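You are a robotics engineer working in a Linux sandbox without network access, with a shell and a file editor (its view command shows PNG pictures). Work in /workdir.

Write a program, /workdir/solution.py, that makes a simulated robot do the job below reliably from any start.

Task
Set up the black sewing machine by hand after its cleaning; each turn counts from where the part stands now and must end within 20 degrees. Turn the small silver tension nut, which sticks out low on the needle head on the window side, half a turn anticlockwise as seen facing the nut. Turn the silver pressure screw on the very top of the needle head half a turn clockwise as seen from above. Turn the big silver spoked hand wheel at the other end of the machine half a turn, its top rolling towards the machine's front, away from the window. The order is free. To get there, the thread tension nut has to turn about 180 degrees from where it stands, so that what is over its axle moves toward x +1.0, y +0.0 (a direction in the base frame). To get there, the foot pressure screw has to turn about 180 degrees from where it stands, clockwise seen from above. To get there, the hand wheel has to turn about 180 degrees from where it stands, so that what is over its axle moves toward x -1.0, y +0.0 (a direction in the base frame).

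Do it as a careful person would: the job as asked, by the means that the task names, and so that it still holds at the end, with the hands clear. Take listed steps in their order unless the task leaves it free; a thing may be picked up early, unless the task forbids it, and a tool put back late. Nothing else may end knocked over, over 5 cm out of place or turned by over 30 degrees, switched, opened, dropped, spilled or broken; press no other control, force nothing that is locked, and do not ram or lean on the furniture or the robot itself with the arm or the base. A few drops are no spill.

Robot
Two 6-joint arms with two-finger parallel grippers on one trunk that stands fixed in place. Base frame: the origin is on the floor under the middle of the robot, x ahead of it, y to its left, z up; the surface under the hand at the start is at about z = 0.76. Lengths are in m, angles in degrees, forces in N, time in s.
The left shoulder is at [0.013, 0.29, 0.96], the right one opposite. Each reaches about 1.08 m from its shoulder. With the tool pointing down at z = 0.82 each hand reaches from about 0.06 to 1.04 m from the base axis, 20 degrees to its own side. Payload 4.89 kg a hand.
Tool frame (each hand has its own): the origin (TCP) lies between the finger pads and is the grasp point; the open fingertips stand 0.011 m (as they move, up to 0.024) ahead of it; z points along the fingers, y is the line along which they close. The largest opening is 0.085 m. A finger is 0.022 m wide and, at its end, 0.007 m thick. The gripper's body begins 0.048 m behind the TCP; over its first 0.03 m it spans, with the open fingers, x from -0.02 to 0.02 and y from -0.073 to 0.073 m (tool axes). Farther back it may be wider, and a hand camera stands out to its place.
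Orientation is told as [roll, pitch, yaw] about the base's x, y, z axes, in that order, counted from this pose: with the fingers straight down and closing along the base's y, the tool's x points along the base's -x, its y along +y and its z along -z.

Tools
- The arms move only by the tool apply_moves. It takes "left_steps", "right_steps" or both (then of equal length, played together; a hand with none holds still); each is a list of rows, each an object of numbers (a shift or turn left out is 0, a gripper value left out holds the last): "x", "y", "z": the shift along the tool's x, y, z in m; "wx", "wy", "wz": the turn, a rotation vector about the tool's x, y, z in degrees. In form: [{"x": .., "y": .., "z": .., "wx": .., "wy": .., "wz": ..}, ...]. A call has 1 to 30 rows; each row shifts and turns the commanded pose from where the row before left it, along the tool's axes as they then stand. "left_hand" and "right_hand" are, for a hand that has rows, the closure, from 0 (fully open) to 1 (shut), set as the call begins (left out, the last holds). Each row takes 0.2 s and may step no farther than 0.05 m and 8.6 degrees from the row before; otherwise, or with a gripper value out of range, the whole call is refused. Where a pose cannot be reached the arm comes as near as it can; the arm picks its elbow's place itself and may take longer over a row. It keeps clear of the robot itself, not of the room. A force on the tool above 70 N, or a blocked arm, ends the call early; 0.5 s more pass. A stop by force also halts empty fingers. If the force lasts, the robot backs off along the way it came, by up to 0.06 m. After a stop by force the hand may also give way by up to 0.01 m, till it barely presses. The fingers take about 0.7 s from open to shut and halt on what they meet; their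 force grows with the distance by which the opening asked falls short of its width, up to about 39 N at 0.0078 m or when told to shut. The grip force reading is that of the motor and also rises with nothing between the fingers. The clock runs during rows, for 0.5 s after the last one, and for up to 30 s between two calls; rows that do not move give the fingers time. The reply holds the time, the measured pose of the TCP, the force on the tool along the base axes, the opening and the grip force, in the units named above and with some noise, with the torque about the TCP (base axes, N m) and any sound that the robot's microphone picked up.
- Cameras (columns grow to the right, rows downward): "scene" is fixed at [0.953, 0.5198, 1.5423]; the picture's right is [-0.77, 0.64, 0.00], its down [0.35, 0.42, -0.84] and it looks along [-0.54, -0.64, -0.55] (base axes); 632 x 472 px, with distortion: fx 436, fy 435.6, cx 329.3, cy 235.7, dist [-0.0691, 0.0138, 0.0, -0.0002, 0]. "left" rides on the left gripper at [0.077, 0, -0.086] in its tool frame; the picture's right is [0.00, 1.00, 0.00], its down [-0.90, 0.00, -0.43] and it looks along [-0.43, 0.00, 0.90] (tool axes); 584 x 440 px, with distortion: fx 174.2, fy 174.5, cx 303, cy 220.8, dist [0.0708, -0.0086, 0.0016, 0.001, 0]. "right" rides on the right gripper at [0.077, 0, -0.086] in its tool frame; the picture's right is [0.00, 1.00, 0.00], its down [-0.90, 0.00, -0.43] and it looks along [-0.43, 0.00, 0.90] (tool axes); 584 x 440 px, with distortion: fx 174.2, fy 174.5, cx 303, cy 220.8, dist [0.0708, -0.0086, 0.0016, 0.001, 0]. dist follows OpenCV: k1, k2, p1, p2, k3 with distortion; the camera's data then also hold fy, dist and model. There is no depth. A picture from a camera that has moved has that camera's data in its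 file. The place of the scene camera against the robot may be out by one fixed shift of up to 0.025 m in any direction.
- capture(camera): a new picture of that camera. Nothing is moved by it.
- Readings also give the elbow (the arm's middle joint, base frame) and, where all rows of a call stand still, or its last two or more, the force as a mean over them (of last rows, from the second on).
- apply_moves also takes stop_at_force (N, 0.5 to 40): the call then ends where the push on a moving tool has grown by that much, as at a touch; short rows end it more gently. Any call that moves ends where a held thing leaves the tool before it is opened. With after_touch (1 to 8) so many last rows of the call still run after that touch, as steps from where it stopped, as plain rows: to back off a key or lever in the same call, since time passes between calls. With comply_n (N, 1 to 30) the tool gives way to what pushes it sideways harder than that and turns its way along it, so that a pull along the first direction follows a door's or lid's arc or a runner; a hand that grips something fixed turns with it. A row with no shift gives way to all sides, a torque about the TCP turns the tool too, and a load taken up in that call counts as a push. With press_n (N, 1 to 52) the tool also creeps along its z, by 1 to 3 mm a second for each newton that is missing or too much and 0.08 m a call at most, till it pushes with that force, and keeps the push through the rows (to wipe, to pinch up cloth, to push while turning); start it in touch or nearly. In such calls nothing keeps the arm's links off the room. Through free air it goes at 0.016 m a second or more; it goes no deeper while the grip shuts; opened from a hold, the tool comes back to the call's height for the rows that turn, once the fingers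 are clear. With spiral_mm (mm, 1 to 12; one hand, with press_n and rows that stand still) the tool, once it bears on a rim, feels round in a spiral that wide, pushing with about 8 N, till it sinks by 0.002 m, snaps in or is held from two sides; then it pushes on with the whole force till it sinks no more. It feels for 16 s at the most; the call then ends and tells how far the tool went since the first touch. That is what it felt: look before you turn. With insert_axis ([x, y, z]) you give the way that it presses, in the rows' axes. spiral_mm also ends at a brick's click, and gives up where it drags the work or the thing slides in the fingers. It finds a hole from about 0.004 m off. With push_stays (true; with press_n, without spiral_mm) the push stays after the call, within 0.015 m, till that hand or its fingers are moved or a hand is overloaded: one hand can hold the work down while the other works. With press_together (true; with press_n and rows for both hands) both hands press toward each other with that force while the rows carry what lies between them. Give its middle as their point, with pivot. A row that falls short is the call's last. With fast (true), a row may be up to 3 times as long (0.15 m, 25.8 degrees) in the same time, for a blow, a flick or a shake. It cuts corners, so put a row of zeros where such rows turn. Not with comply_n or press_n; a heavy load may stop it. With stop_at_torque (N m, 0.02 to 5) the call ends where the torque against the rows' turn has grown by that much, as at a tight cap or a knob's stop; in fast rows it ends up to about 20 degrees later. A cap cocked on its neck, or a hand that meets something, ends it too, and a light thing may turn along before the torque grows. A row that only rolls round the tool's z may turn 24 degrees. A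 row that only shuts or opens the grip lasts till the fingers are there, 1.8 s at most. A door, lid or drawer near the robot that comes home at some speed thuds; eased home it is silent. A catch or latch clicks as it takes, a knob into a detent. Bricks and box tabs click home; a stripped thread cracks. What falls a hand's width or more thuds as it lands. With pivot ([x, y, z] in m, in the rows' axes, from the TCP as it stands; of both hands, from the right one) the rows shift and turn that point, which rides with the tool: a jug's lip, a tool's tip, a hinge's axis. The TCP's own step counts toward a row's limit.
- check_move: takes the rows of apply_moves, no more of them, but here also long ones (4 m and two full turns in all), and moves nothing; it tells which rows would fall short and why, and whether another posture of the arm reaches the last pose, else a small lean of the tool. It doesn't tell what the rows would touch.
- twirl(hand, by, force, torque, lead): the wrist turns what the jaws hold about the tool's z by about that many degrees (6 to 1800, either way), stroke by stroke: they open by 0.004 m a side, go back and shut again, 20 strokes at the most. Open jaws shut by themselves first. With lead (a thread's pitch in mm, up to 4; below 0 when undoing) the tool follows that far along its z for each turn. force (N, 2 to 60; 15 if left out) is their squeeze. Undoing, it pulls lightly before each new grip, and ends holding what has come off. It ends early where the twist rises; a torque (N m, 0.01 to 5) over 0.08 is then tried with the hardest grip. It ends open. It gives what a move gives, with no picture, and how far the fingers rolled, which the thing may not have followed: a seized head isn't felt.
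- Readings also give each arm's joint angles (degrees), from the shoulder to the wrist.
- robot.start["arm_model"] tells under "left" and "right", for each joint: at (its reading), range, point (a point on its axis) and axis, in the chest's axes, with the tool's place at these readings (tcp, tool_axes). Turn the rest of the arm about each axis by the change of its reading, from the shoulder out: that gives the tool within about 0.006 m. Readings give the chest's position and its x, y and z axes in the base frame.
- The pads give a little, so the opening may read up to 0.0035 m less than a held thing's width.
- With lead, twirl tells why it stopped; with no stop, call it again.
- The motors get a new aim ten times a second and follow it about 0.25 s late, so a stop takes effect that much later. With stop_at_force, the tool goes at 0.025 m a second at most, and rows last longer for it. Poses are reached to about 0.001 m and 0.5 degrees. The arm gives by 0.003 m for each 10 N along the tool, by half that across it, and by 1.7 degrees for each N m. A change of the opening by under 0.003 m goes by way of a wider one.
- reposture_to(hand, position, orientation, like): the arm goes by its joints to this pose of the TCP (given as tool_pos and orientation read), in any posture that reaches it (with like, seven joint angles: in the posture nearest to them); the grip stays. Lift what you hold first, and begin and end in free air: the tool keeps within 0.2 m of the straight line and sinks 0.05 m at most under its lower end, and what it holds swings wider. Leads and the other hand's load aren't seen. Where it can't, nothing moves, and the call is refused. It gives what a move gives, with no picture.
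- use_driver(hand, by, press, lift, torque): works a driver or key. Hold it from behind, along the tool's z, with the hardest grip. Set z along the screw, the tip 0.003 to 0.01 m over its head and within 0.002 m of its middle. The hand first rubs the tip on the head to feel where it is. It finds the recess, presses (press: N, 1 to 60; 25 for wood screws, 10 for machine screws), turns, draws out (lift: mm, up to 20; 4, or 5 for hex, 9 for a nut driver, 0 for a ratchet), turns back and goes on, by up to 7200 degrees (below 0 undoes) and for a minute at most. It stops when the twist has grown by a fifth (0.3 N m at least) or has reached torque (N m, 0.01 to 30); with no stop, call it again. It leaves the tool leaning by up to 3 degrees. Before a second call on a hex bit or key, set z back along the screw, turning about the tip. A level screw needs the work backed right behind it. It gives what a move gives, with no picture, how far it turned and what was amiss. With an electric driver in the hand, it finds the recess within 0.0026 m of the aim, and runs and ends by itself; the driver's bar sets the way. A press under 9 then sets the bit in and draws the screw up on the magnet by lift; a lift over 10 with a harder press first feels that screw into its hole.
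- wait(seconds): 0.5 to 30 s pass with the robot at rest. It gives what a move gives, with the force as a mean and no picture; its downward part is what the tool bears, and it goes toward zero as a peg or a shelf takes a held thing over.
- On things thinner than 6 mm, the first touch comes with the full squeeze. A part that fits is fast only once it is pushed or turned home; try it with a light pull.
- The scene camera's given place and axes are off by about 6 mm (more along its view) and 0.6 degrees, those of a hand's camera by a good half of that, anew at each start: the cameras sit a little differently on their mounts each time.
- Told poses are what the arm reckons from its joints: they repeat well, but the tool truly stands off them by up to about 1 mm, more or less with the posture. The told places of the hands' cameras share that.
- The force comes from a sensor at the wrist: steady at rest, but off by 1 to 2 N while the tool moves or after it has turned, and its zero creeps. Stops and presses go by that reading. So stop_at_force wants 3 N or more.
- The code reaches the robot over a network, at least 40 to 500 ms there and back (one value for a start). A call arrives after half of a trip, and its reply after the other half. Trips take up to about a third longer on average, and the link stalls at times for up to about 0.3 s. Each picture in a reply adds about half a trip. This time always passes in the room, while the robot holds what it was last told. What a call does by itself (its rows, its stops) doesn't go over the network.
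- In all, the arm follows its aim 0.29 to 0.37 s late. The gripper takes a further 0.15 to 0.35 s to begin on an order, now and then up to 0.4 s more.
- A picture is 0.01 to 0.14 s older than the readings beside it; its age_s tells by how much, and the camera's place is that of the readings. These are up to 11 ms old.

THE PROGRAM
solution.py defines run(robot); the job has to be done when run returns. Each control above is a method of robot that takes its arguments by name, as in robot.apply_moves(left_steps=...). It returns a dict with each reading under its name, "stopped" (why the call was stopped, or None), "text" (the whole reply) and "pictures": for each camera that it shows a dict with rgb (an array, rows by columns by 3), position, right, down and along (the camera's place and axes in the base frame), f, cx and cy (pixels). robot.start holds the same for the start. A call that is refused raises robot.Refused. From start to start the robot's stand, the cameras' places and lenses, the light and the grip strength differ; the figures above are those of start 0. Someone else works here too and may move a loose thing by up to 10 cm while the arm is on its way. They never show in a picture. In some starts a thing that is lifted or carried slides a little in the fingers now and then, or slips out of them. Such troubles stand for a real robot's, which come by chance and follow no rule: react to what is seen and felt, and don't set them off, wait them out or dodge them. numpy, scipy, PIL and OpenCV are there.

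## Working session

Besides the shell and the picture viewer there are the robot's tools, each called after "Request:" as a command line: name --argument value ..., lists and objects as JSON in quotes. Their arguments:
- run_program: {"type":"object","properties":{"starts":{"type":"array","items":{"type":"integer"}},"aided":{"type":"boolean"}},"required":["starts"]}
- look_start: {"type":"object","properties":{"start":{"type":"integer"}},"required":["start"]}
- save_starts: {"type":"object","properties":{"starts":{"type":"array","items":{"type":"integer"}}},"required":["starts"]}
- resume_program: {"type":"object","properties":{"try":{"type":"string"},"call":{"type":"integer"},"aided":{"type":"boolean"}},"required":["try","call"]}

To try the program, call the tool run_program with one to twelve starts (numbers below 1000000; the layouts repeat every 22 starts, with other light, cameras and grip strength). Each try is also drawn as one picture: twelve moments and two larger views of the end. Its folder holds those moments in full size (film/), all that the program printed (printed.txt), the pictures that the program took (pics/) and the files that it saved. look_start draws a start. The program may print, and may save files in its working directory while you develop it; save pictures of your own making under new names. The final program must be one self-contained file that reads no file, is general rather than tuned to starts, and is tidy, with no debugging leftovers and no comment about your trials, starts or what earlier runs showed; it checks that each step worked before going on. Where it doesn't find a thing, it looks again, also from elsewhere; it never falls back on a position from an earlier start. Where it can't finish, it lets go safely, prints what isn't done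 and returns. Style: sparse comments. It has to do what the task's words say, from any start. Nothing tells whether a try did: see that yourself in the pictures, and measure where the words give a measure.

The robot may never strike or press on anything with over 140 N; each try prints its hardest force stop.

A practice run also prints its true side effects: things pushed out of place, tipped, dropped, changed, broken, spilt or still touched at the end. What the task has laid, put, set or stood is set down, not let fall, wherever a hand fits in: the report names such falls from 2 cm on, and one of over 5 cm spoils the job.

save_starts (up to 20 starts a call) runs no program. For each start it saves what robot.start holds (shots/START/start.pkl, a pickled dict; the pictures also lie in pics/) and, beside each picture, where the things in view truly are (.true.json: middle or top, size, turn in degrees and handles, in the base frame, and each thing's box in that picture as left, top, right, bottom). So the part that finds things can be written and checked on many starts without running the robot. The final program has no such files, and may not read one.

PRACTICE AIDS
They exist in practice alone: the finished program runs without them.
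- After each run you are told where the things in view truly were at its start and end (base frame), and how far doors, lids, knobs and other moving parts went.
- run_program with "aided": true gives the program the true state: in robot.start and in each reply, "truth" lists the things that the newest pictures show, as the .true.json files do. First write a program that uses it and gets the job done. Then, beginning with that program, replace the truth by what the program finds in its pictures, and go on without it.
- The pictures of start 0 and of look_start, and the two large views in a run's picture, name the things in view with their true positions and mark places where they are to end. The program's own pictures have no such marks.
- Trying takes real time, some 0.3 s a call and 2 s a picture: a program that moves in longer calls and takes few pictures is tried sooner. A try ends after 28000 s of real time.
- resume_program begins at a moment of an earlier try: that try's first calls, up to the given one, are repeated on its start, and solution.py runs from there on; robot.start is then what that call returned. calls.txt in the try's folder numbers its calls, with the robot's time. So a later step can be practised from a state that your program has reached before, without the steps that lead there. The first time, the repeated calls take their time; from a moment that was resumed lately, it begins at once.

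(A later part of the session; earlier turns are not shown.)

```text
truly, at the end (base frame, m): thread tension nut middle [0.741, 0.041, 0.912], turned to 0.0 degrees (shut 0.0, open 240.0); foot pressure screw middle [0.714, 0.011, 1.018], turned to 0.0 degrees (shut 0.0, open 240.0); hand wheel middle [0.7, -0.303, 0.978], turned to 179.0 degrees (shut 0.0, open 360.0); needle bar middle [0.697, 0.01, 0.928], slid to 0.027 (shut -0.001, open 0.028); take-up lever middle [0.723, 0.014, 0.949], slid to 0.0378 (shut -0.001, open 0.04); presser foot middle [0.712, 0.01, 0.902], slid to 0.0086 (shut 0.0, open 0.011); slide plate middle [0.694, 0.063, 0.827], slid to 0.0 (shut 0.0, open 0.058); presser foot lever middle [0.766, 0.007, 0.946], turned to 68.3 degrees (shut 0.0, open 70.0); feed dog middle [0.697, 0.01, 0.825], slid to 0.0 (shut -0.003, open 0.005); sewing machine middle [0.713, -0.147, 0.913], turned to -0.0 degrees (shut 0.0, open 48.0); sewing machine base middle [0.705, -0.126, 0.792], turned -90.0 degrees; remote control middle [0.63, 0.37, 0.769], turned -84.0 degrees; red dotted remote cover middle [0.456, 0.237, 0.764], its own corners [[0.43, 0.35, 0.761], [0.469, 0.197, 0.779], [0.468, 0.197, 0.777], [0.429, 0.35, 0.763]], 45% lying open; stitch length lever middle [0.649, -0.221, 0.908], slid to 0.027 (shut 0.0, open 0.041); red thread spool middle [0.701, -0.21, 1.033], turned -90.0 degrees; bed latch middle [0.604, -0.229, 0.83], turned to 0.0 degrees (shut 0.0, open 90.0)
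truly, parts that move: thread tension nut turns from 0 (shut) to 240 (open) degrees: 0 at the start, 0 to 0 on the way, 0 at the end; foot pressure screw turns from 0 (shut) to 240 (open) degrees: 0 at the start, 0 to 0 on the way, 0 at the end; hand wheel turns from 0 (shut) to 360 (open) degrees: 0 at the start, -0.3 to 179 on the way, 179 at the end; needle bar slides from -1 (shut) to 28 (open) mm: 0 at the start, 0 to 27 on the way, 27 at the end; winder spindle shaft turns from 0 (shut) to 360 (open) degrees: 0 at the start, 0 to 0 on the way, 0 at the end; bobbin winder slides from 0 (shut) to 6 (open) mm: -0 at the start, -0 to -0 on the way, -0 at the end; clutch knob turns from 0 (shut) to 70 (open) degrees: 0 at the start, 0 to 0 on the way, 0 at the end; stitch length lever slides from 0 (shut) to 41 (open) mm: 27 at the start, 27 to 27 on the way, 27 at the end
 [ 0.6995 -0.3877  1.1379] e [-0.5 -0.7 -0.1] [ 0.2 -0.2 -0. ] J [-9, 18, 0, 69, 88, 90, 81] F [0.9, -0.7, 0.6] T [0.2, 0.15, -0.08] w 0.0852 0.0
  46.8 r  [ 0.3993 -0.3009  1.2687] e [-0.7 -0.9 -1.3] [ 0.1 -0.3 -0.1] J [-3, -18, 0, 86, 68, 90, -2] F [3.4, -2.4, -5.2] T [0.42, 0.47, -0.13] w 0.0852 0.0
  49.7 l  [0.7221 0.0351 1.2083] e [-39.7  20.2   6.9] [-0.  -0.1 -0.2] J [20, 52, 0, 3, 55, 90, 20] F [0.2, -0.2, -0.2] T [0.02, 0.03, 0.0] w 0.0852 0.0
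  53.8 l  [0.6749 0.0305 1.0795] e [-39.5  19.7   7.7] [-0.2  0.1 -0.1] J [22, 32, 0, 58, 90, 90, 137] F [-0.7, -2.7, 0.5] T [0.39, -0.06, -0.12] w 0.0852 0.0
  57.3 l  [0.6747 0.0306 1.0794] e [-39.7  19.8   7.6] [0.1 0.  0.1] J [22, 32, 0, 58, 90, 90, 47] F [0.0, -1.4, -0.2] T [0.21, 0.02, -0.03] w 0.0852 0.1
  60.8 l  [0.6745 0.0306 1.0793] e [-39.9  19.8   7.5] [ 0.1 -0.2 -0.4] J [22, 32, 0, 59, 90, 90, -44] F [0.5, 1.4, 0.3] T [-0.19, 0.07, 0.1] w 0.0852 0.0
  62.3 l  [ 0.6995 -0.0235  1.0804] e [-40.3  20.1   8.6] [ 0.2 -0.1 -0.2] J [25, 41, 0, 44, 84, 90, -40] F [-0.2, 1.5, 0.3] T [-0.23, -0.01, 0.09] w 0.0852 0.0
  65.8 l  [0.7287 0.0562 1.08  ] e [-40.1  20.1   8.2] [-0.3 -0.   0.3] J [18, 37, 0, 49, 87, 90, 44] F [-0.2, -0.8, -0.5] T [0.13, -0.01, -0.02] w 0.0852 0.0
  69.3 l  [0.6491 0.0846 1.0792] e [-40.   19.5   7.4] [-0.2 -0.1 -0.1] J [18, 24, 0, 70, 94, 90, 133] F [-1.0, -3.1, -0.3] T [0.46, -0.11, -0.12] w 0.0852 0.1
  71.2 l  [0.7013 0.1608 1.0825] e [-39.7  19.8   7.5] [-0.3 -0.1  0.1] J [11, 26, 0, 67, 93, 90, 101] F [-0.3, -2.4, -0.3] T [0.34, -0.03, -0.1] w 0.0852 0.0
  72.8 l  [0.7022 0.1612 0.9616] e [-39.2  19.3   7.8] [-0.1 -0.3 -0.1] J [11, 29, 0, 80, 109, 90, 101] F [-0.7, -2.0, 0.9] T [0.27, -0.07, -0.1] w 0.0852 0.0
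  76.2 l  [0.7024 0.1506 0.9244] e [-38.6  19.7   7.7] [-0.1 -0.2  0.2] J [-10, 43, 0, 85, 55, 10, 17] F [-1.9, 0.4, 0.3] T [0.05, 0.03, 0.22] w 0.0852 0.0
  77.4 l  [0.7039 0.1013 0.9225] e [-38.8  19.    8.1] [-0.1 -0.1 -0.4] J [-5, 42, 0, 87, 68, 6, 28] F [-1.9, 1.3, 0.6] T [0.1, 0.05, 0.26] w 0.0852 0.1
  80.9 l  [0.7042 0.1019 0.9218] e [-38.5  19.6   7.4] [ 0.1 -0.1  0. ] J [-5, 42, 0, 88, 71, 6, 120] F [-1.1, -1.4, 1.9] T [0.35, 0.01, 0.02] w 0.0852 0.0
  84.3 l  [0.7038 0.1022 0.9215] e [-38.9  19.9   7.1] [-0.2 -0.2 -0. ] J [-5, 42, 0, 88, 69, 6, 28] F [-2.2, 1.0, 0.1] T [0.02, 0.03, 0.26] w 0.0852 0.0
  87.6 l  [0.7041 0.1013 0.9223] e [-38.6  19.    7.9] [ 0.2 -0.1 -0.1] J [-5, 42, 0, 89, 73, 6, -58] F [-1.4, 2.1, -1.3] T [-0.23, 0.04, 0.32] w 0.0852 0.0

start 11: the program ran to its end; ended at 97 s after 45 calls; force stops 0; side effects: none; picture: runs/011_start11/film.png
truly, at the start (base frame, m): thread tension nut middle [0.741, 0.091, 0.912], turned to 0.0 degrees (shut 0.0, open 240.0); foot pressure screw middle [0.714, 0.061, 1.018], turned to 0.0 degrees (shut 0.0, open 240.0); hand wheel middle [0.7, -0.253, 0.978], turned to 0.0 degrees (shut 0.0, open 360.0); bobbin winder middle [0.682, -0.217, 1.026], slid to -0.0 (shut 0.0, open 0.006); winder spindle shaft middle [0.7, -0.23, 1.036], turned to 0.0 degrees (shut 0.0, open 360.0); red thread spool middle [0.701, -0.16, 1.033], turned -90.0 degrees; clutch knob middle [0.7, -0.268, 0.978], turned to 0.0 degrees (shut 0.0, open 70.0); stitch length lever middle [0.649, -0.171, 0.908], slid to 0.027 (shut 0.0, open 0.041)
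truly, at the end (base frame, m): thread tension nut middle [0.741, 0.091, 0.912], turned to 0.0 degrees (shut 0.0, open 240.0); foot pressure screw middle [0.714, 0.061, 1.018], turned to 0.0 degrees (shut 0.0, open 240.0); hand wheel middle [0.7, -0.253, 0.978], turned to 179.3 degrees (shut 0.0, open 360.0); presser foot middle [0.712, 0.06, 0.902], slid to 0.0086 (shut 0.0, open 0.011); take-up lever middle [0.723, 0.064, 0.949], slid to 0.0378 (shut -0.001, open 0.04); needle bar middle [0.697, 0.06, 0.928], slid to 0.027 (shut -0.001, open 0.028); presser foot lever middle [0.766, 0.057, 0.946], turned to 68.3 degrees (shut 0.0, open 70.0); slide plate middle [0.694, 0.113, 0.827], slid to 0.0 (shut 0.0, open 0.058); feed dog middle [0.697, 0.06, 0.825], slid to 0.0 (shut -0.003, open 0.005); sewing machine middle [0.713, -0.097, 0.913], turned to -0.0 degrees (shut 0.0, open 48.0); sewing machine base middle [0.705, -0.076, 0.792], turned -90.0 degrees; stitch length lever middle [0.649, -0.171, 0.908], slid to 0.0269 (shut 0.0, open 0.041); red thread spool middle [0.701, -0.16, 1.033], turned -90.0 degrees; remote control middle [0.63, 0.42, 0.769], turned -84.0 degrees; red dotted remote cover middle [0.456, 0.287, 0.764], its own corners [[0.43, 0.4, 0.761], [0.469, 0.247, 0.779], [0.468, 0.247, 0.777], [0.429, 0.4, 0.763]], 45% lying open; bed latch middle [0.604, -0.179, 0.83], turned to 0.0 degrees (shut 0.0, open 90.0)
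truly, parts that move: thread tension nut turns from 0 (shut) to 240 (open) degrees: 0 at the start, 0 to 0 on the way, 0 at the end; foot pressure screw turns from 0 (shut) to 240 (open) degrees: 0 at the start, 0 to 0 on the way, 0 at the end; hand wheel turns from 0 (shut) to 360 (open) degrees: 0 at the start, -0.1 to 179.3 on the way, 179.3 at the end; bobbin winder slides from 0 (shut) to 6 (open) mm: -0 at the start, -0 to -0 on the way, -0 at the end; winder spindle shaft turns from 0 (shut) to 360 (open) degrees: 0 at the start, 0 to 0 on the way, 0 at the end; clutch knob turns from 0 (shut) to 70 (open) degrees: 0 at the start, 0 to 0 on the way, 0 at the end; stitch length lever slides from 0 (shut) to 41 (open) mm: 27 at the start, 26.9 to 27 on the way, 26.9 at the end; sewing machine turns from 0 (shut) to 48 (open) degrees: -0 at the start, -0 to -0 on the way, -0 at the end
.7 r  [ 0.7003 -0.338   1.138 ] e [ 0.3 -1.   0. ] [-0.1  0.2 -0.1] J [-5, 19, 0, 68, 87, 90, 86] F [-2.7, -6.2, 2.7] T [0.86, -0.34, 0.02] w 0.0848 0.1
  49.1 r  [ 0.3999 -0.301   1.2709] e [-0.1 -1.   0.9] [-0.3  0.1  0. ] J [-2, -18, 0, 85, 68, 90, -2] F [1.6, -9.9, 0.6] T [1.4, 0.36, 0.01] w 0.0848 0.1
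  52.4 l  [0.7358 0.0674 1.2147] e [-28.2   4.8   7.6] [-0.1 -0.3 -0. ] J [17, 52, 0, 1, 54, 90, 17] F [-0.6, 0.0, 0.1] T [0.01, -0.1, 0.0] w 0.0853 0.1
  56.9 l  [0.6828 0.0689 1.0827] e [-27.8   4.3   8. ] [0.  0.  0.2] J [19, 30, 0, 61, 91, 90, 134] F [0.0, -1.4, -0.5] T [0.14, -0.03, 0.02] w 0.0853 0.0
  60.8 l  [0.6831 0.0689 1.0825] e [-27.5   4.3   7.8] [-0.1 -0.   0.3] J [19, 30, 0, 61, 91, 90, 44] F [-0.5, -0.5, 0.7] T [0.05, -0.09, 0.02] w 0.0853 0.1
  64.6 l  [0.683  0.069  1.0818] e [-27.6   4.4   7.1] [-0.  -0.2  0. ] J [19, 30, 0, 61, 91, 90, -46] F [-0.7, 1.0, 0.9] T [-0.09, -0.09, 0.0] w 0.0853 0.1
  67.4 l  [0.7081 0.0149 1.0821] e [-27.9   4.7   7.4] [-0.  -0.2  0.1] J [22, 38, 0, 48, 86, 90, -43] F [-1.5, 0.7, 1.2] T [-0.05, -0.19, 0.0] w 0.0853 0.0
  72.2 l  [0.7373 0.0942 1.082 ] e [-27.7   4.2   7.3] [-0.  -0.1  0.2] J [15, 36, 0, 52, 88, 90, 41] F [-0.7, -1.1, 0.6] T [0.14, -0.1, 0.01] w 0.0853 0.1
  76.1 l  [0.6578 0.123  1.0817] e [-27.5   4.    7. ] [ 0.1 -0.2  0.2] J [15, 22, 0, 72, 94, 90, 130] F [0.1, -1.7, -0.1] T [0.18, -0.02, 0.01] w 0.0853 0.1
  78.4 l  [0.7131 0.1951 1.0823] e [-27.9   4.1   7.3] [-0.2 -0.1 -0.2] J [8, 26, 0, 67, 93, 90, 98] F [0.0, -1.6, -0.1] T [0.17, -0.02, 0.03] w 0.0853 0.0
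  80.1 l  [0.7126 0.1968 0.9595] e [-27.8   4.3   7.1] [-0.1 -0.1 -0.1] J [8, 29, 0, 80, 109, 90, 98] F [0.3, -1.2, -0.5] T [0.12, 0.02, 0.03] w 0.0853 0.1
  83.9 l  [0.7145 0.185  0.9246] e [-26.5   4.1   7.9] [ 0.1 -0.3  0.6] J [-12, 44, 0, 82, 51, 12, 14] F [-1.2, -2.8, -0.2] T [-0.09, 0.08, 0.08] w 0.0853 0.0
  85.2 l  [0.7155 0.1356 0.9198] e [-27.2   4.7   7.3] [-0.  -0.2  0.1] J [-8, 44, 0, 84, 59, 8, 21] F [-0.5, -2.6, -0.6] T [-0.13, 0.09, -0.01] w 0.0853 0.1
  89.1 l  [0.716  0.1351 0.9201] e [-26.7   4.2   7.6] [-0.1  0.1  0.1] J [-8, 44, 0, 83, 58, 8, 110] F [0.4, -4.3, -0.8] T [-0.16, 0.07, -0.07] w 0.0853 0.0
  93.0 l  [0.716  0.1353 0.92  ] e [-26.7   4.4   7.5] [-0.  -0.3  0.1] J [-8, 44, 0, 83, 59, 8, 20] F [-0.7, -3.1, -0.8] T [-0.15, 0.08, 0.03] w 0.0853 0.1
  96.4 l  [0.716  0.1353 0.9201] e [-26.7   4.4   7.6] [-0.1 -0.1  0.2] J [-8, 44, 0, 83, 58, 8, -70] F [-1.1, 0.9, 0.3] T [0.02, 0.03, 0.06] w 0.0853 0.0

start 12: the program ran to its end; ended at 90 s after 45 calls; force stops 0; side effects: none; picture: runs/011_start12/film.png
truly, at the start (base frame, m): thread tension nut middle [0.691, 0.091, 0.912], turned to 0.0 degrees (shut 0.0, open 240.0); foot pressure screw middle [0.664, 0.061, 1.018], turned to 0.0 degrees (shut 0.0, open 240.0); hand wheel middle [0.65, -0.253, 0.978], turned to 0.0 degrees (shut 0.0, open 360.0); bobbin winder middle [0.632, -0.217, 1.026], slid to -0.0 (shut 0.0, open 0.006); winder spindle shaft middle [0.65, -0.23, 1.036], turned to 0.0 degrees (shut 0.0, open 360.0); red thread spool middle [0.651, -0.16, 1.033], turned -90.0 degrees; clutch knob middle [0.65, -0.268, 0.978], turned to 0.0 degrees (shut 0.0, open 70.0); stitch length lever middle [0.599, -0.171, 0.908], slid to 0.027 (shut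 0.0, open 0.041); sewing machine middle [0.663, -0.097, 0.913], turned to -0.0 degrees (shut 0.0, open 48.0)
truly, at the end (base frame, m): thread tension nut middle [0.691, 0.091, 0.912], turned to 0.0 degrees (shut 0.0, open 240.0); foot pressure screw middle [0.664, 0.061, 1.018], turned to 0.0 degrees (shut 0.0, open 240.0); hand wheel middle [0.65, -0.253, 0.978], turned to 179.7 degrees (shut 0.0, open 360.0); presser foot middle [0.662, 0.06, 0.902], slid to 0.0086 (shut 0.0, open 0.011); take-up lever middle [0.673, 0.064, 0.949], slid to 0.0378 (shut -0.001, open 0.04); needle bar middle [0.647, 0.06, 0.928], slid to 0.027 (shut -0.001, open 0.028); presser foot lever middle [0.716, 0.057, 0.946], turned to 68.3 degrees (shut 0.0, open 70.0); slide plate middle [0.644, 0.113, 0.827], slid to -0.0 (shut 0.0, open 0.058); feed dog middle [0.647, 0.06, 0.825], slid to 0.0 (shut -0.003, open 0.005); sewing machine middle [0.663, -0.097, 0.913], turned to -0.0 degrees (shut 0.0, open 48.0); sewing machine base middle [0.655, -0.076, 0.792], turned -90.0 degrees; stitch length lever middle [0.599, -0.171, 0.908], slid to 0.027 (shut 0.0, open 0.041); red thread spool middle [0.651, -0.16, 1.033], turned -90.0 degrees; remote control middle [0.58, 0.42, 0.769], turned -84.0 degrees; bobbin winder middle [0.632, -0.217, 1.026], slid to -0.0 (shut 0.0, open 0.006); bed latch middle [0.554, -0.179, 0.83], turned to 0.0 degrees (shut 0.0, open 90.0)
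truly, parts that move: thread tension nut turns from 0 (shut) to 240 (open) degrees: 0 at the start, 0 to 0 on the way, 0 at the end; foot pressure screw turns from 0 (shut) to 240 (open) degrees: 0 at the start, 0 to 0 on the way, 0 at the end; hand wheel turns from 0 (shut) to 360 (open) degrees: 0 at the start, 0 to 179.7 on the way, 179.7 at the end; bobbin winder slides from 0 (shut) to 6 (open) mm: -0 at the start, -0 to -0 on the way, -0 at the end; winder spindle shaft turns from 0 (shut) to 360 (open) degrees: 0 at the start, 0 to 0 on the way, 0 at the end; clutch knob turns from 0 (shut) to 70 (open) degrees: 0 at the start, 0 to 0 on the way, 0 at the end; stitch length lever slides from 0 (shut) to 41 (open) mm: 27 at the start, 27 to 27 on the way, 27 at the end; sewing machine turns from 0 (shut) to 48 (open) degrees: -0 at the start, -0 to -0 on the way, -0 at the end
1, -0.9] T [0.1, -0.04, 0.29] w 0.0853 0.0
  43.2 r  [ 0.6495 -0.3374  1.1383] e [-0.5 -0.4  0.3] [-0.2 -0.1 -0.2] J [-5, 12, 0, 78, 90, 90, 85] F [2.9, -2.9, -7.5] T [0.36, 0.43, -0.05] w 0.0853 0.2
  46.6 r  [ 0.3998 -0.3001  1.2696] e [-0.2 -0.1 -0.4] [-0.1 -0.1 -0. ] J [-2, -18, 0, 86, 68, 90, -2] F [4.7, -1.9, -7.5] T [0.31, 0.62, -0.08] w 0.0853 0.0
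  49.6 l  [0.7168 0.0574 1.2011] e [-0.5  0.1 -0.5] [0. 0. 0.] J [19, 42, 0, 23, 65, 90, 19] F [-0.8, -0.5, 0.2] T [0.06, -0.12, -0.01] w 0.0853 0.1
  53.8 l  [0.6654 0.0633 1.0773] e [-0.1 -0.4 -0. ] [ 0.1  0.3 -0.2] J [20, 28, 0, 64, 92, 90, 134] F [1.0, -1.2, 1.3] T [0.17, 0.11, -0.13] w 0.0853 0.0
  57.5 l  [0.6656 0.0633 1.0774] e [ 0.1 -0.4  0.1] [-0.   0.1 -0.1] J [20, 28, 0, 65, 92, 90, 44] F [-0.1, -0.3, 0.1] T [0.06, -0.01, -0.04] w 0.0853 0.0
  61.2 l  [0.6655 0.0634 1.0774] e [ 0.  -0.3  0.1] [-0.   0.1 -0. ] J [20, 28, 0, 64, 92, 90, -46] F [-1.1, 0.9, -0.7] T [-0.13, -0.16, 0.06] w 0.0853 0.0
  62.8 l  [0.6905 0.0095 1.0768] e [-0.3  0.2 -0.5] [0.  0.1 0.1] J [23, 36, 0, 52, 88, 90, -42] F [-0.9, 0.6, -1.4] T [-0.09, -0.14, 0.05] w 0.0853 0.0
  66.4 l  [0.7194 0.0888 1.0774] e [-0.4 -0.2  0.1] [-0.   0.1 -0.1] J [16, 33, 0, 56, 89, 90, 41] F [-0.4, -0.6, -0.6] T [0.1, -0.06, -0.04] w 0.0853 0.1
  69.9 l  [0.6401 0.117  1.0771] e [-0.  -1.1 -0.2] [-0.1 -0.2  0. ] J [16, 21, 0, 75, 96, 90, 131] F [0.9, -1.2, 1.1] T [0.19, 0.11, -0.11] w 0.0853 0.1
  71.9 l  [0.6913 0.1899 1.0744] e [ 0.3 -1.1 -0.6] [-0.3  0.1 -0. ] J [8, 23, 0, 72, 95, 90, 98] F [0.3, -1.5, 0.6] T [0.22, 0.0, -0.12] w 0.0853 0.1
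  73.5 l  [0.6896 0.188  0.95  ] e [ 0.  -0.5 -0.3] [-0.3  0.1  0.1] J [9, 27, 0, 85, 112, 90, 99] F [0.9, -1.5, 1.4] T [0.22, 0.1, -0.1] w 0.0853 0.1
  77.4 l  [0.6909 0.1799 0.917 ] e [-0.1 -1.   0.3] [-0.  -0.1 -0. ] J [-12, 43, 0, 86, 52, 13, 13] F [-0.7, 1.7, 1.8] T [0.17, -0.03, 0.0] w 0.0853 0.1
  78.7 l  [0.6909 0.1315 0.9129] e [ 0.1 -1.1  0.4] [-0.  -0.1 -0. ] J [-8, 42, 0, 88, 61, 9, 20] F [-0.9, 2.5, 1.7] T [0.15, -0.05, 0.03] w 0.0853 0.0
  82.3 l  [0.6907 0.1316 0.9124] e [-0.1 -1.  -0.1] [-0.1 -0.1  0.1] J [-8, 42, 0, 88, 61, 8, 110] F [-0.8, 0.5, 0.6] T [0.02, -0.03, -0.08] w 0.0853 0.0
  86.1 l  [0.6906 0.1317 0.9122] e [-0.2 -0.9 -0.3] [-0.  -0.   0.1] J [-8, 42, 0, 88, 61, 8, 20] F [-0.7, 2.5, 0.7] T [0.03, -0.04, 0.02] w 0.0853 0.2
  89.4 l  [0.6907 0.1318 0.9122] e [-0.1 -0.8 -0.3] [-0.2 -0.   0.1] J [-8, 42, 0, 88, 60, 8, -71] F [-1.1, 2.9, 0.5] T [0.04, -0.04, 0.18] w 0.0853 0.0

start 18: the program ran to its end; ended at 86 s after 45 calls; force stops 0; side effects: none; picture: runs/011_start18/film.png
truly, at the start (base frame, m): thread tension nut middle [0.741, 0.041, 0.912], turned to 0.0 degrees (shut 0.0, open 240.0); foot pressure screw middle [0.714, 0.011, 1.018], turned to 0.0 degrees (shut 0.0, open 240.0); hand wheel middle [0.7, -0.303, 0.978], turned to 0.0 degrees (shut 0.0, open 360.0)
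truly, at the end (base frame, m): thread tension nut middle [0.741, 0.041, 0.912], turned to 0.0 degrees (shut 0.0, open 240.0); foot pressure screw middle [0.714, 0.011, 1.018], turned to 0.0 degrees (shut 0.0, open 240.0); hand wheel middle [0.7, -0.303, 0.978], turned to 180.3 degrees (shut 0.0, open 360.0); needle bar middle [0.697, 0.01, 0.928], slid to 0.027 (shut -0.001, open 0.028); presser foot middle [0.712, 0.01, 0.902], slid to 0.0086 (shut 0.0, open 0.011); take-up lever middle [0.723, 0.014, 0.949], slid to 0.0378 (shut -0.001, open 0.04); slide plate middle [0.694, 0.063, 0.827], slid to 0.0 (shut 0.0, open 0.058); presser foot lever middle [0.766, 0.007, 0.946], turned to 68.3 degrees (shut 0.0, open 70.0); feed dog middle [0.697, 0.01, 0.825], slid to -0.0 (shut -0.003, open 0.005); sewing machine middle [0.713, -0.147, 0.913], turned to -0.0 degrees (shut 0.0, open 48.0); sewing machine base middle [0.705, -0.126, 0.792], turned -90.0 degrees; red dotted remote cover middle [0.456, 0.237, 0.764], its own corners [[0.43, 0.35, 0.761], [0.469, 0.197, 0.779], [0.468, 0.197, 0.777], [0.429, 0.35, 0.763]], 45% lying open; stitch length lever middle [0.649, -0.221, 0.908], slid to 0.027 (shut 0.0, open 0.041); remote control middle [0.63, 0.37, 0.769], turned -84.0 degrees; red thread spool middle [0.701, -0.21, 1.033], turned -90.0 degrees; bed latch middle [0.604, -0.229, 0.83], turned to 0.0 degrees (shut 0.0, open 90.0)
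truly, parts that move: thread tension nut turns from 0 (shut) to 240 (open) degrees: 0 at the start, 0 to 0 on the way, 0 at the end; foot pressure screw turns from 0 (shut) to 240 (open) degrees: 0 at the start, 0 to 0 on the way, 0 at the end; hand wheel turns from 0 (shut) to 360 (open) degrees: 0 at the start, -0.1 to 180.3 on the way, 180.3 at the end; winder spindle shaft turns from 0 (shut) to 360 (open) degrees: 0 at the start, 0 to 0 on the way, -0 at the end; bobbin winder slides from 0 (shut) to 6 (open) mm: -0 at the start, -0 to -0 on the way, -0 at the end; clutch knob turns from 0 (shut) to 70 (open) degrees: 0 at the start, 0 to 0 on the way, 0 at the end; stitch length lever slides from 0 (shut) to 41 (open) mm: 27 at the start, 27 to 27 on the way, 27 at the end; sewing machine turns from 0 (shut) to 48 (open) degrees: -0 at the start, -0 to -0 on the way, -0 at the end
05 -0.3858  1.1384] e [0.5 1.2 0.4] [ 0.2 -0.  -0.1] J [-9, 19, 0, 69, 87, 90, 81] F [-1.9, -0.9, -2.5] T [0.16, -0.31, 0.0] w 0.0848 0.0
  44.6 r  [ 0.3991 -0.2992  1.2691] e [-0.9  0.8 -0.9] [-0.1 -0.3 -0.1] J [-2, -18, 0, 86, 68, 90, -2] F [-4.0, -0.1, -4.0] T [0.28, -0.59, 0.03] w 0.0848 0.0
  47.5 l  [0.7176 0.0273 1.2082] e [-48.8  13.9   6.2] [ 0.  -0.1  0. ] J [21, 52, 0, 2, 54, 90, 21] F [0.4, 0.0, -0.4] T [0.0, 0.03, 0.02] w 0.0853 0.1
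  51.5 l  [0.6628 0.0275 1.0801] e [-48.4  13.8   7.6] [-0.2 -0.1  0.3] J [22, 30, 0, 60, 91, 90, 138] F [-2.6, 4.1, -5.5] T [-0.59, -0.68, 0.06] w 0.0853 0.2
  54.8 l  [0.6625 0.0277 1.0806] e [-48.7  14.    8.1] [-0.4 -0.2  0.1] J [22, 30, 0, 61, 91, 90, 47] F [-0.3, 0.8, -0.7] T [-0.1, -0.12, 0.03] w 0.0853 0.1
  58.2 l  [0.6626 0.0277 1.0801] e [-48.6  14.    7.6] [-0.1 -0.2  0. ] J [22, 30, 0, 61, 91, 90, -43] F [2.5, -2.0, 3.3] T [0.29, 0.54, -0.03] w 0.0853 0.1
  59.6 l  [ 0.6872 -0.0266  1.0803] e [-49.3  14.1   7.8] [-0.  -0.1  0.1] J [25, 39, 0, 46, 86, 90, -40] F [1.0, -2.1, 3.9] T [0.31, 0.34, -0.03] w 0.0853 0.1
  63.1 l  [0.7173 0.0529 1.0806] e [-48.3  13.9   8.1] [-0.1 -0.3  0.3] J [19, 36, 0, 52, 88, 90, 44] F [-1.0, 1.1, -0.9] T [-0.17, -0.24, 0.0] w 0.0853 0.0
  66.5 l  [0.6368 0.0817 1.0804] e [-49.   13.7   7.9] [-0.1 -0.4  0.2] J [19, 22, 0, 72, 95, 90, 134] F [-2.0, 4.1, -5.3] T [-0.59, -0.6, 0.04] w 0.0853 0.0
  68.4 l  [0.6925 0.1551 1.0824] e [-48.5  14.1   7.4] [-0.2 -0.2  0.2] J [11, 25, 0, 68, 93, 90, 102] F [-2.4, 3.5, -4.8] T [-0.51, -0.6, 0.05] w 0.0853 0.1
  69.9 l  [0.6913 0.1543 0.9562] e [-48.4  13.2   7.7] [-0.1 -0.3  0.3] J [12, 28, 0, 82, 111, 90, 102] F [-2.4, 3.3, -4.0] T [-0.49, -0.6, 0.07] w 0.0853 0.0
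  73.2 l  [0.6926 0.1441 0.9245] e [-48.4  13.2   7.8] [ 0.1 -0.1  0.5] J [-9, 41, 0, 88, 58, 9, 19] F [0.1, -1.8, -6.5] T [-0.96, -0.05, 0.03] w 0.0853 0.0
  75.2 l  [0.6927 0.0947 0.9209] e [-48.   13.5   7.9] [ 0.1 -0.   0.1] J [-5, 41, 0, 92, 77, 5, 34] F [0.3, -1.1, -7.0] T [-1.03, -0.04, 0.01] w 0.0853 0.1
  79.5 l  [0.6921 0.0944 0.9203] e [-48.6  13.2   7.3] [-0.3  0.  -0.1] J [-5, 41, 0, 90, 72, 5, 120] F [-4.0, 0.5, -9.5] T [-1.36, -0.13, 0.76] w 0.0853 0.1
  82.9 l  [0.6925 0.095  0.9209] e [-48.2  13.8   7.9] [-0.2 -0.4  0.1] J [-5, 41, 0, 91, 73, 5, 31] F [0.0, -1.6, -6.7] T [-1.0, -0.05, 0.07] w 0.0853 0.0
  86.0 l  [0.6923 0.0946 0.9204] e [-48.4  13.4   7.4] [-0.3 -0.2  0.1] J [-5, 41, 0, 91, 73, 5, -59] F [4.0, -2.5, 0.0] T [-0.07, 0.09, -0.67] w 0.0853 0.1

start 23: the program ran to its end; ended at 101 s after 45 calls; force stops 0; side effects: none; picture: runs/011_start23/film.png
truly, at the start (base frame, m): thread tension nut middle [0.741, 0.041, 0.912], turned to 0.0 degrees (shut 0.0, open 240.0); foot pressure screw middle [0.714, 0.011, 1.018], turned to 0.0 degrees (shut 0.0, open 240.0); hand wheel middle [0.7, -0.303, 0.978], turned to 0.0 degrees (shut 0.0, open 360.0)
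truly, at the end (base frame, m): thread tension nut middle [0.741, 0.041, 0.912], turned to 0.0 degrees (shut 0.0, open 240.0); foot pressure screw middle [0.714, 0.011, 1.018], turned to 0.0 degrees (shut 0.0, open 240.0); hand wheel middle [0.7, -0.303, 0.978], turned to 180.8 degrees (shut 0.0, open 360.0); needle bar middle [0.697, 0.01, 0.928], slid to 0.027 (shut -0.001, open 0.028); take-up lever middle [0.723, 0.014, 0.949], slid to 0.0378 (shut -0.001, open 0.04); presser foot middle [0.712, 0.01, 0.902], slid to 0.0086 (shut 0.0, open 0.011); slide plate middle [0.694, 0.063, 0.827], slid to -0.0 (shut 0.0, open 0.058); presser foot lever middle [0.766, 0.007, 0.946], turned to 68.3 degrees (shut 0.0, open 70.0); feed dog middle [0.697, 0.01, 0.825], slid to -0.0 (shut -0.003, open 0.005); sewing machine middle [0.713, -0.147, 0.913], turned to -0.0 degrees (shut 0.0, open 48.0); sewing machine base middle [0.705, -0.126, 0.792], turned -90.0 degrees; red dotted remote cover middle [0.456, 0.237, 0.764], its own corners [[0.43, 0.35, 0.761], [0.469, 0.197, 0.779], [0.468, 0.197, 0.777], [0.429, 0.35, 0.763]], 45% lying open; remote control middle [0.63, 0.37, 0.769], turned -84.0 degrees; stitch length lever middle [0.649, -0.221, 0.908], slid to 0.027 (shut 0.0, open 0.041); red thread spool middle [0.701, -0.21, 1.033], turned -90.0 degrees; bed latch middle [0.604, -0.229, 0.83], turned to 0.0 degrees (shut 0.0, open 90.0)
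truly, parts that move: thread tension nut turns from 0 (shut) to 240 (open) degrees: 0 at the start, 0 to 0 on the way, 0 at the end; foot pressure screw turns from 0 (shut) to 240 (open) degrees: 0 at the start, 0 to 0 on the way, 0 at the end; hand wheel turns from 0 (shut) to 360 (open) degrees: 0 at the start, 0 to 180.8 on the way, 180.8 at the end; winder spindle shaft turns from 0 (shut) to 360 (open) degrees: 0 at the start, 0 to 0 on the way, 0 at the end; bobbin winder slides from 0 (shut) to 6 (open) mm: -0 at the start, -0 to -0 on the way, -0 at the end; clutch knob turns from 0 (shut) to 70 (open) degrees: 0 at the start, 0 to 0 on the way, 0 at the end; stitch length lever slides from 0 (shut) to 41 (open) mm: 27 at the start, 27 to 27 on the way, 27 at the end; sewing machine turns from 0 (shut) to 48 (open) degrees: -0 at the start, -0 to -0 on the way, -0 at the end
 [ 0.6988 -0.3878  1.1373] e [-1.2 -0.8 -0.7] [ 0.1 -0.4 -0.3] J [-9, 18, 0, 70, 88, 90, 81] F [0.4, 1.4, 0.2] T [-0.09, 0.16, -0.17] w 0.0848 0.0
  51.7 r  [ 0.3981 -0.3001  1.2683] e [-1.9 -0.1 -1.7] [ 0.  -0.2  0.1] J [-2, -18, 0, 86, 68, 90, -3] F [-3.0, -1.5, 0.5] T [0.24, -0.32, -0.19] w 0.0848 0.0
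  55.0 l  [0.7071 0.0289 1.2219] e [-56.3  19.3  13.9] [-0.1 -0.2 -0. ] J [21, 51, 0, 1, 53, 90, 21] F [-0.2, -0.2, 0.8] T [0.02, -0.02, 0.0] w 0.0852 0.1
  59.6 l  [0.6567 0.0285 1.0864] e [-55.6  18.7  13.3] [ 0.  -0.1  0.1] J [22, 29, 0, 61, 90, 90, 138] F [-3.4, -6.0, 9.9] T [0.95, -0.54, 0.02] w 0.0852 0.1
  63.7 l  [0.6566 0.0283 1.0866] e [-55.7  18.5  13.5] [-0.2 -0.1  0.1] J [22, 29, 0, 61, 90, 90, 48] F [-1.2, -1.5, 3.4] T [0.23, -0.17, 0.0] w 0.0852 0.0
  67.8 l  [0.6565 0.0281 1.0867] e [-55.8  18.3  13.6] [-0.3 -0.   0.3] J [22, 29, 0, 61, 90, 90, -42] F [2.1, 2.9, -5.8] T [-0.48, 0.37, -0.02] w 0.0852 0.1
  69.8 l  [ 0.6808 -0.026   1.0868] e [-56.9  18.5  13.7] [-0.2 -0.1 -0.2] J [26, 38, 0, 47, 85, 90, -40] F [1.8, 3.3, -5.8] T [-0.55, 0.33, -0.04] w 0.0852 0.1
  73.8 l  [0.7106 0.0534 1.0866] e [-56.1  18.2  13.5] [-0.1 -0.4 -0. ] J [19, 35, 0, 53, 88, 90, 44] F [-1.4, -1.7, 3.0] T [0.26, -0.21, 0.0] w 0.0852 0.0
  77.9 l  [0.6312 0.0827 1.0863] e [-55.8  18.5  13.2] [-0.2 -0.3  0. ] J [19, 22, 0, 72, 94, 90, 134] F [-3.3, -4.9, 10.1] T [0.79, -0.52, 0.02] w 0.0852 0.1
  80.4 l  [0.6855 0.1592 1.089 ] e [-55.5  18.2  14. ] [-0.1  0.1  0.1] J [11, 24, 0, 68, 92, 90, 101] F [-3.0, -5.5, 8.4] T [0.84, -0.49, 0.01] w 0.0852 0.0
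  82.4 l  [0.6819 0.1611 0.9653] e [-55.9  18.   13.5] [-0.   0.1  0.2] J [11, 27, 0, 83, 110, 90, 101] F [-3.5, -5.0, 7.7] T [0.8, -0.55, 0.02] w 0.0852 0.0
  86.7 l  [0.6857 0.1488 0.9306] e [-55.3  17.9  13.9] [-0.  -0.3  0.2] J [-10, 40, 0, 88, 56, 10, 17] F [5.8, -4.9, 2.3] T [0.32, 0.0, -0.85] w 0.0852 0.0
  88.2 l  [0.6872 0.0975 0.9281] e [-55.8  17.6  13.4] [-0.  -0.3 -0.1] J [-5, 40, 0, 91, 72, 6, 30] F [6.5, -4.3, 2.4] T [0.34, 0.02, -0.97] w 0.0852 0.0
  92.2 l  [0.6877 0.0978 0.9279] e [-55.3  17.9  13.2] [-0.1  0.   0. ] J [-5, 40, 0, 91, 72, 6, 120] F [7.4, -8.2, 3.3] T [0.46, 0.0, -1.17] w 0.0852 0.0
  96.5 l  [0.6877 0.098  0.9274] e [-55.3  18.1  12.7] [-0.1 -0.4  0.1] J [-5, 40, 0, 92, 73, 6, 30] F [5.6, -5.1, 2.3] T [0.31, 0.0, -0.82] w 0.0852 0.0
  99.9 l  [0.6878 0.0979 0.9282] e [-55.2  18.   13.5] [ 0.1 -0.4  0.1] J [-5, 40, 0, 92, 75, 6, -58] F [1.3, 1.6, 0.5] T [0.06, 0.03, -0.14] w 0.0852 0.0

start 30: the program ran to its end; ended at 82 s after 45 calls; force stops 0; side effects: none; picture: runs/011_start30/film.png
truly, at the start (base frame, m): thread tension nut middle [0.741, 0.091, 0.912], turned to 0.0 degrees (shut 0.0, open 240.0); foot pressure screw middle [0.714, 0.061, 1.018], turned to 0.0 degrees (shut 0.0, open 240.0); hand wheel middle [0.7, -0.253, 0.978], turned to 0.0 degrees (shut 0.0, open 360.0); bobbin winder middle [0.682, -0.217, 1.026], slid to -0.0 (shut 0.0, open 0.006); winder spindle shaft middle [0.7, -0.23, 1.036], turned to 0.0 degrees (shut 0.0, open 360.0); red thread spool middle [0.701, -0.16, 1.033], turned -90.0 degrees; clutch knob middle [0.7, -0.268, 0.978], turned to 0.0 degrees (shut 0.0, open 70.0); stitch length lever middle [0.649, -0.171, 0.908], slid to 0.027 (shut 0.0, open 0.041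)
truly, at the end (base frame, m): thread tension nut middle [0.741, 0.091, 0.912], turned to 0.0 degrees (shut 0.0, open 240.0); foot pressure screw middle [0.714, 0.061, 1.018], turned to 0.0 degrees (shut 0.0, open 240.0); hand wheel middle [0.7, -0.253, 0.978], turned to 178.0 degrees (shut 0.0, open 360.0); take-up lever middle [0.723, 0.064, 0.949], slid to 0.0378 (shut -0.001, open 0.04); needle bar middle [0.697, 0.06, 0.928], slid to 0.027 (shut -0.001, open 0.028); presser foot middle [0.712, 0.06, 0.902], slid to 0.0086 (shut 0.0, open 0.011); presser foot lever middle [0.766, 0.057, 0.946], turned to 68.3 degrees (shut 0.0, open 70.0); slide plate middle [0.694, 0.113, 0.827], slid to 0.0 (shut 0.0, open 0.058); feed dog middle [0.697, 0.06, 0.825], slid to 0.0001 (shut -0.003, open 0.005); sewing machine middle [0.713, -0.097, 0.913], turned to -0.0 degrees (shut 0.0, open 48.0); sewing machine base middle [0.705, -0.076, 0.792], turned -90.0 degrees; stitch length lever middle [0.649, -0.171, 0.908], slid to 0.027 (shut 0.0, open 0.041); red thread spool middle [0.701, -0.16, 1.033], turned -90.0 degrees; remote control middle [0.63, 0.42, 0.769], turned -84.0 degrees; red dotted remote cover middle [0.456, 0.287, 0.764], its own corners [[0.43, 0.4, 0.761], [0.469, 0.247, 0.779], [0.468, 0.247, 0.777], [0.429, 0.4, 0.763]], 45% lying open; bed latch middle [0.604, -0.179, 0.83], turned to 0.0 degrees (shut 0.0, open 90.0)
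truly, parts that move: thread tension nut turns from 0 (shut) to 240 (open) degrees: 0 at the start, 0 to 0 on the way, 0 at the end; foot pressure screw turns from 0 (shut) to 240 (open) degrees: 0 at the start, 0 to 0 on the way, 0 at the end; hand wheel turns from 0 (shut) to 360 (open) degrees: 0 at the start, -0.7 to 178 on the way, 178 at the end; bobbin winder slides from 0 (shut) to 6 (open) mm: -0 at the start, -0 to -0 on the way, -0 at the end; winder spindle shaft turns from 0 (shut) to 360 (open) degrees: 0 at the start, 0 to 0 on the way, 0 at the end; clutch knob turns from 0 (shut) to 70 (open) degrees: 0 at the start, 0 to 0 on the way, 0 at the end; stitch length lever slides from 0 (shut) to 41 (open) mm: 27 at the start, 27 to 27 on the way, 27 at the end; sewing machine turns from 0 (shut) to 48 (open) degrees: -0 at the start, -0 to -0 on the way, -0 at the end
5 r  [ 0.699  -0.3374  1.1373] e [-1.  -0.4 -0.7] [ 0.4 -0.1 -0.2] J [-5, 19, 0, 69, 88, 90, 85] F [-0.9, -0.8, 5.0] T [0.06, -0.2, -0.09] w 0.0851 0.0
  42.5 r  [ 0.3988 -0.3003  1.2681] e [-1.2 -0.3 -1.9] [-0.2 -0.2  0.1] J [-2, -18, 0, 86, 68, 90, -2] F [0.8, -0.1, 6.4] T [0.07, -0.01, -0.12] w 0.0848 0.0
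  45.8 l  [0.7383 0.0688 1.2121] e [-27.2   8.    8.6] [ 0.  -0.3  0. ] J [17, 52, 0, 1, 54, 90, 17] F [0.2, -0.6, 0.3] T [0.08, 0.04, 0.0] w 0.0851 0.0
  49.6 l  [0.6878 0.0693 1.0829] e [-26.8   7.5   7.8] [-0.  -0.2  0. ] J [18, 30, 0, 60, 91, 90, 133] F [2.3, 3.5, -0.3] T [-0.43, 0.27, -0.02] w 0.0851 0.0
  52.8 l  [0.6876 0.0693 1.0825] e [-27.    7.5   7.4] [-0.3 -0.3  0.1] J [18, 30, 0, 61, 91, 90, 43] F [0.2, 0.8, 0.2] T [-0.09, 0.03, 0.0] w 0.0851 0.1
  55.9 l  [0.6876 0.0692 1.0825] e [-27.    7.4   7.4] [-0.1 -0.3  0.1] J [18, 30, 0, 60, 91, 90, -46] F [-1.2, -2.2, 0.2] T [0.27, -0.12, 0.01] w 0.0851 0.0
  58.0 l  [0.7128 0.0151 1.0824] e [-27.2   7.7   7.3] [-0.1 -0.3  0.2] J [22, 38, 0, 47, 86, 90, -43] F [-1.7, -2.1, 0.0] T [0.25, -0.19, 0.02] w 0.0851 0.0
  62.1 l  [0.7415 0.0951 1.083 ] e [-27.5   7.9   7.9] [-0.  -0.4 -0. ] J [15, 36, 0, 51, 87, 90, 40] F [0.3, 0.9, -0.6] T [-0.1, 0.03, -0.02] w 0.0851 0.1
  65.2 l  [0.6624 0.1234 1.082 ] e [-26.8   7.2   6.9] [ 0.1 -0.3  0.3] J [15, 23, 0, 71, 94, 90, 130] F [2.3, 2.8, -0.6] T [-0.31, 0.27, -0.02] w 0.0851 0.0
  66.8 l  [0.7143 0.1982 1.0823] e [-26.7   7.2   7.3] [-0.2 -0.2 -0.1] J [8, 26, 0, 67, 93, 90, 97] F [1.7, 3.3, -0.6] T [-0.41, 0.18, -0.03] w 0.0851 0.0
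  68.5 l  [0.7175 0.1952 0.9574] e [-26.7   7.5   7. ] [-0.1 -0.2  0. ] J [8, 30, 0, 80, 110, 90, 98] F [1.9, 3.1, -0.5] T [-0.39, 0.22, -0.02] w 0.0851 0.2
  71.5 l  [0.7148 0.1885 0.9238] e [-26.2   7.6   7.1] [ 0.1 -0.4  0.3] J [-13, 44, 0, 81, 50, 13, 13] F [5.6, 6.6, -1.5] T [-0.2, 0.07, -0.91] w 0.0851 0.1
  72.6 l  [0.7163 0.1386 0.9217] e [-26.4   7.6   7.3] [-0.  -0.3 -0.1] J [-8, 44, 0, 83, 56, 9, 19] F [5.9, 6.9, -1.9] T [-0.25, 0.08, -0.94] w 0.0851 0.0
  75.9 l  [0.7163 0.1383 0.922 ] e [-26.4   7.3   7.6] [ 0.1 -0.1 -0.1] J [-8, 44, 0, 83, 57, 9, 110] F [8.3, 7.8, -1.4] T [-0.2, 0.06, -1.23] w 0.0851 0.1
  79.0 l  [0.7159 0.1383 0.9219] e [-26.8   7.3   7.5] [-0.2 -0.1  0.2] J [-8, 44, 0, 83, 56, 9, 19] F [5.4, 6.8, -2.0] T [-0.25, 0.06, -0.87] w 0.0851 0.0
  82.1 l  [0.7161 0.1382 0.9218] e [-26.6   7.2   7.4] [-0.1 -0.3 -0. ] J [-8, 44, 0, 83, 57, 9, -71] F [0.6, 0.6, -0.9] T [-0.08, 0.03, -0.17] w 0.0851 0.1
```

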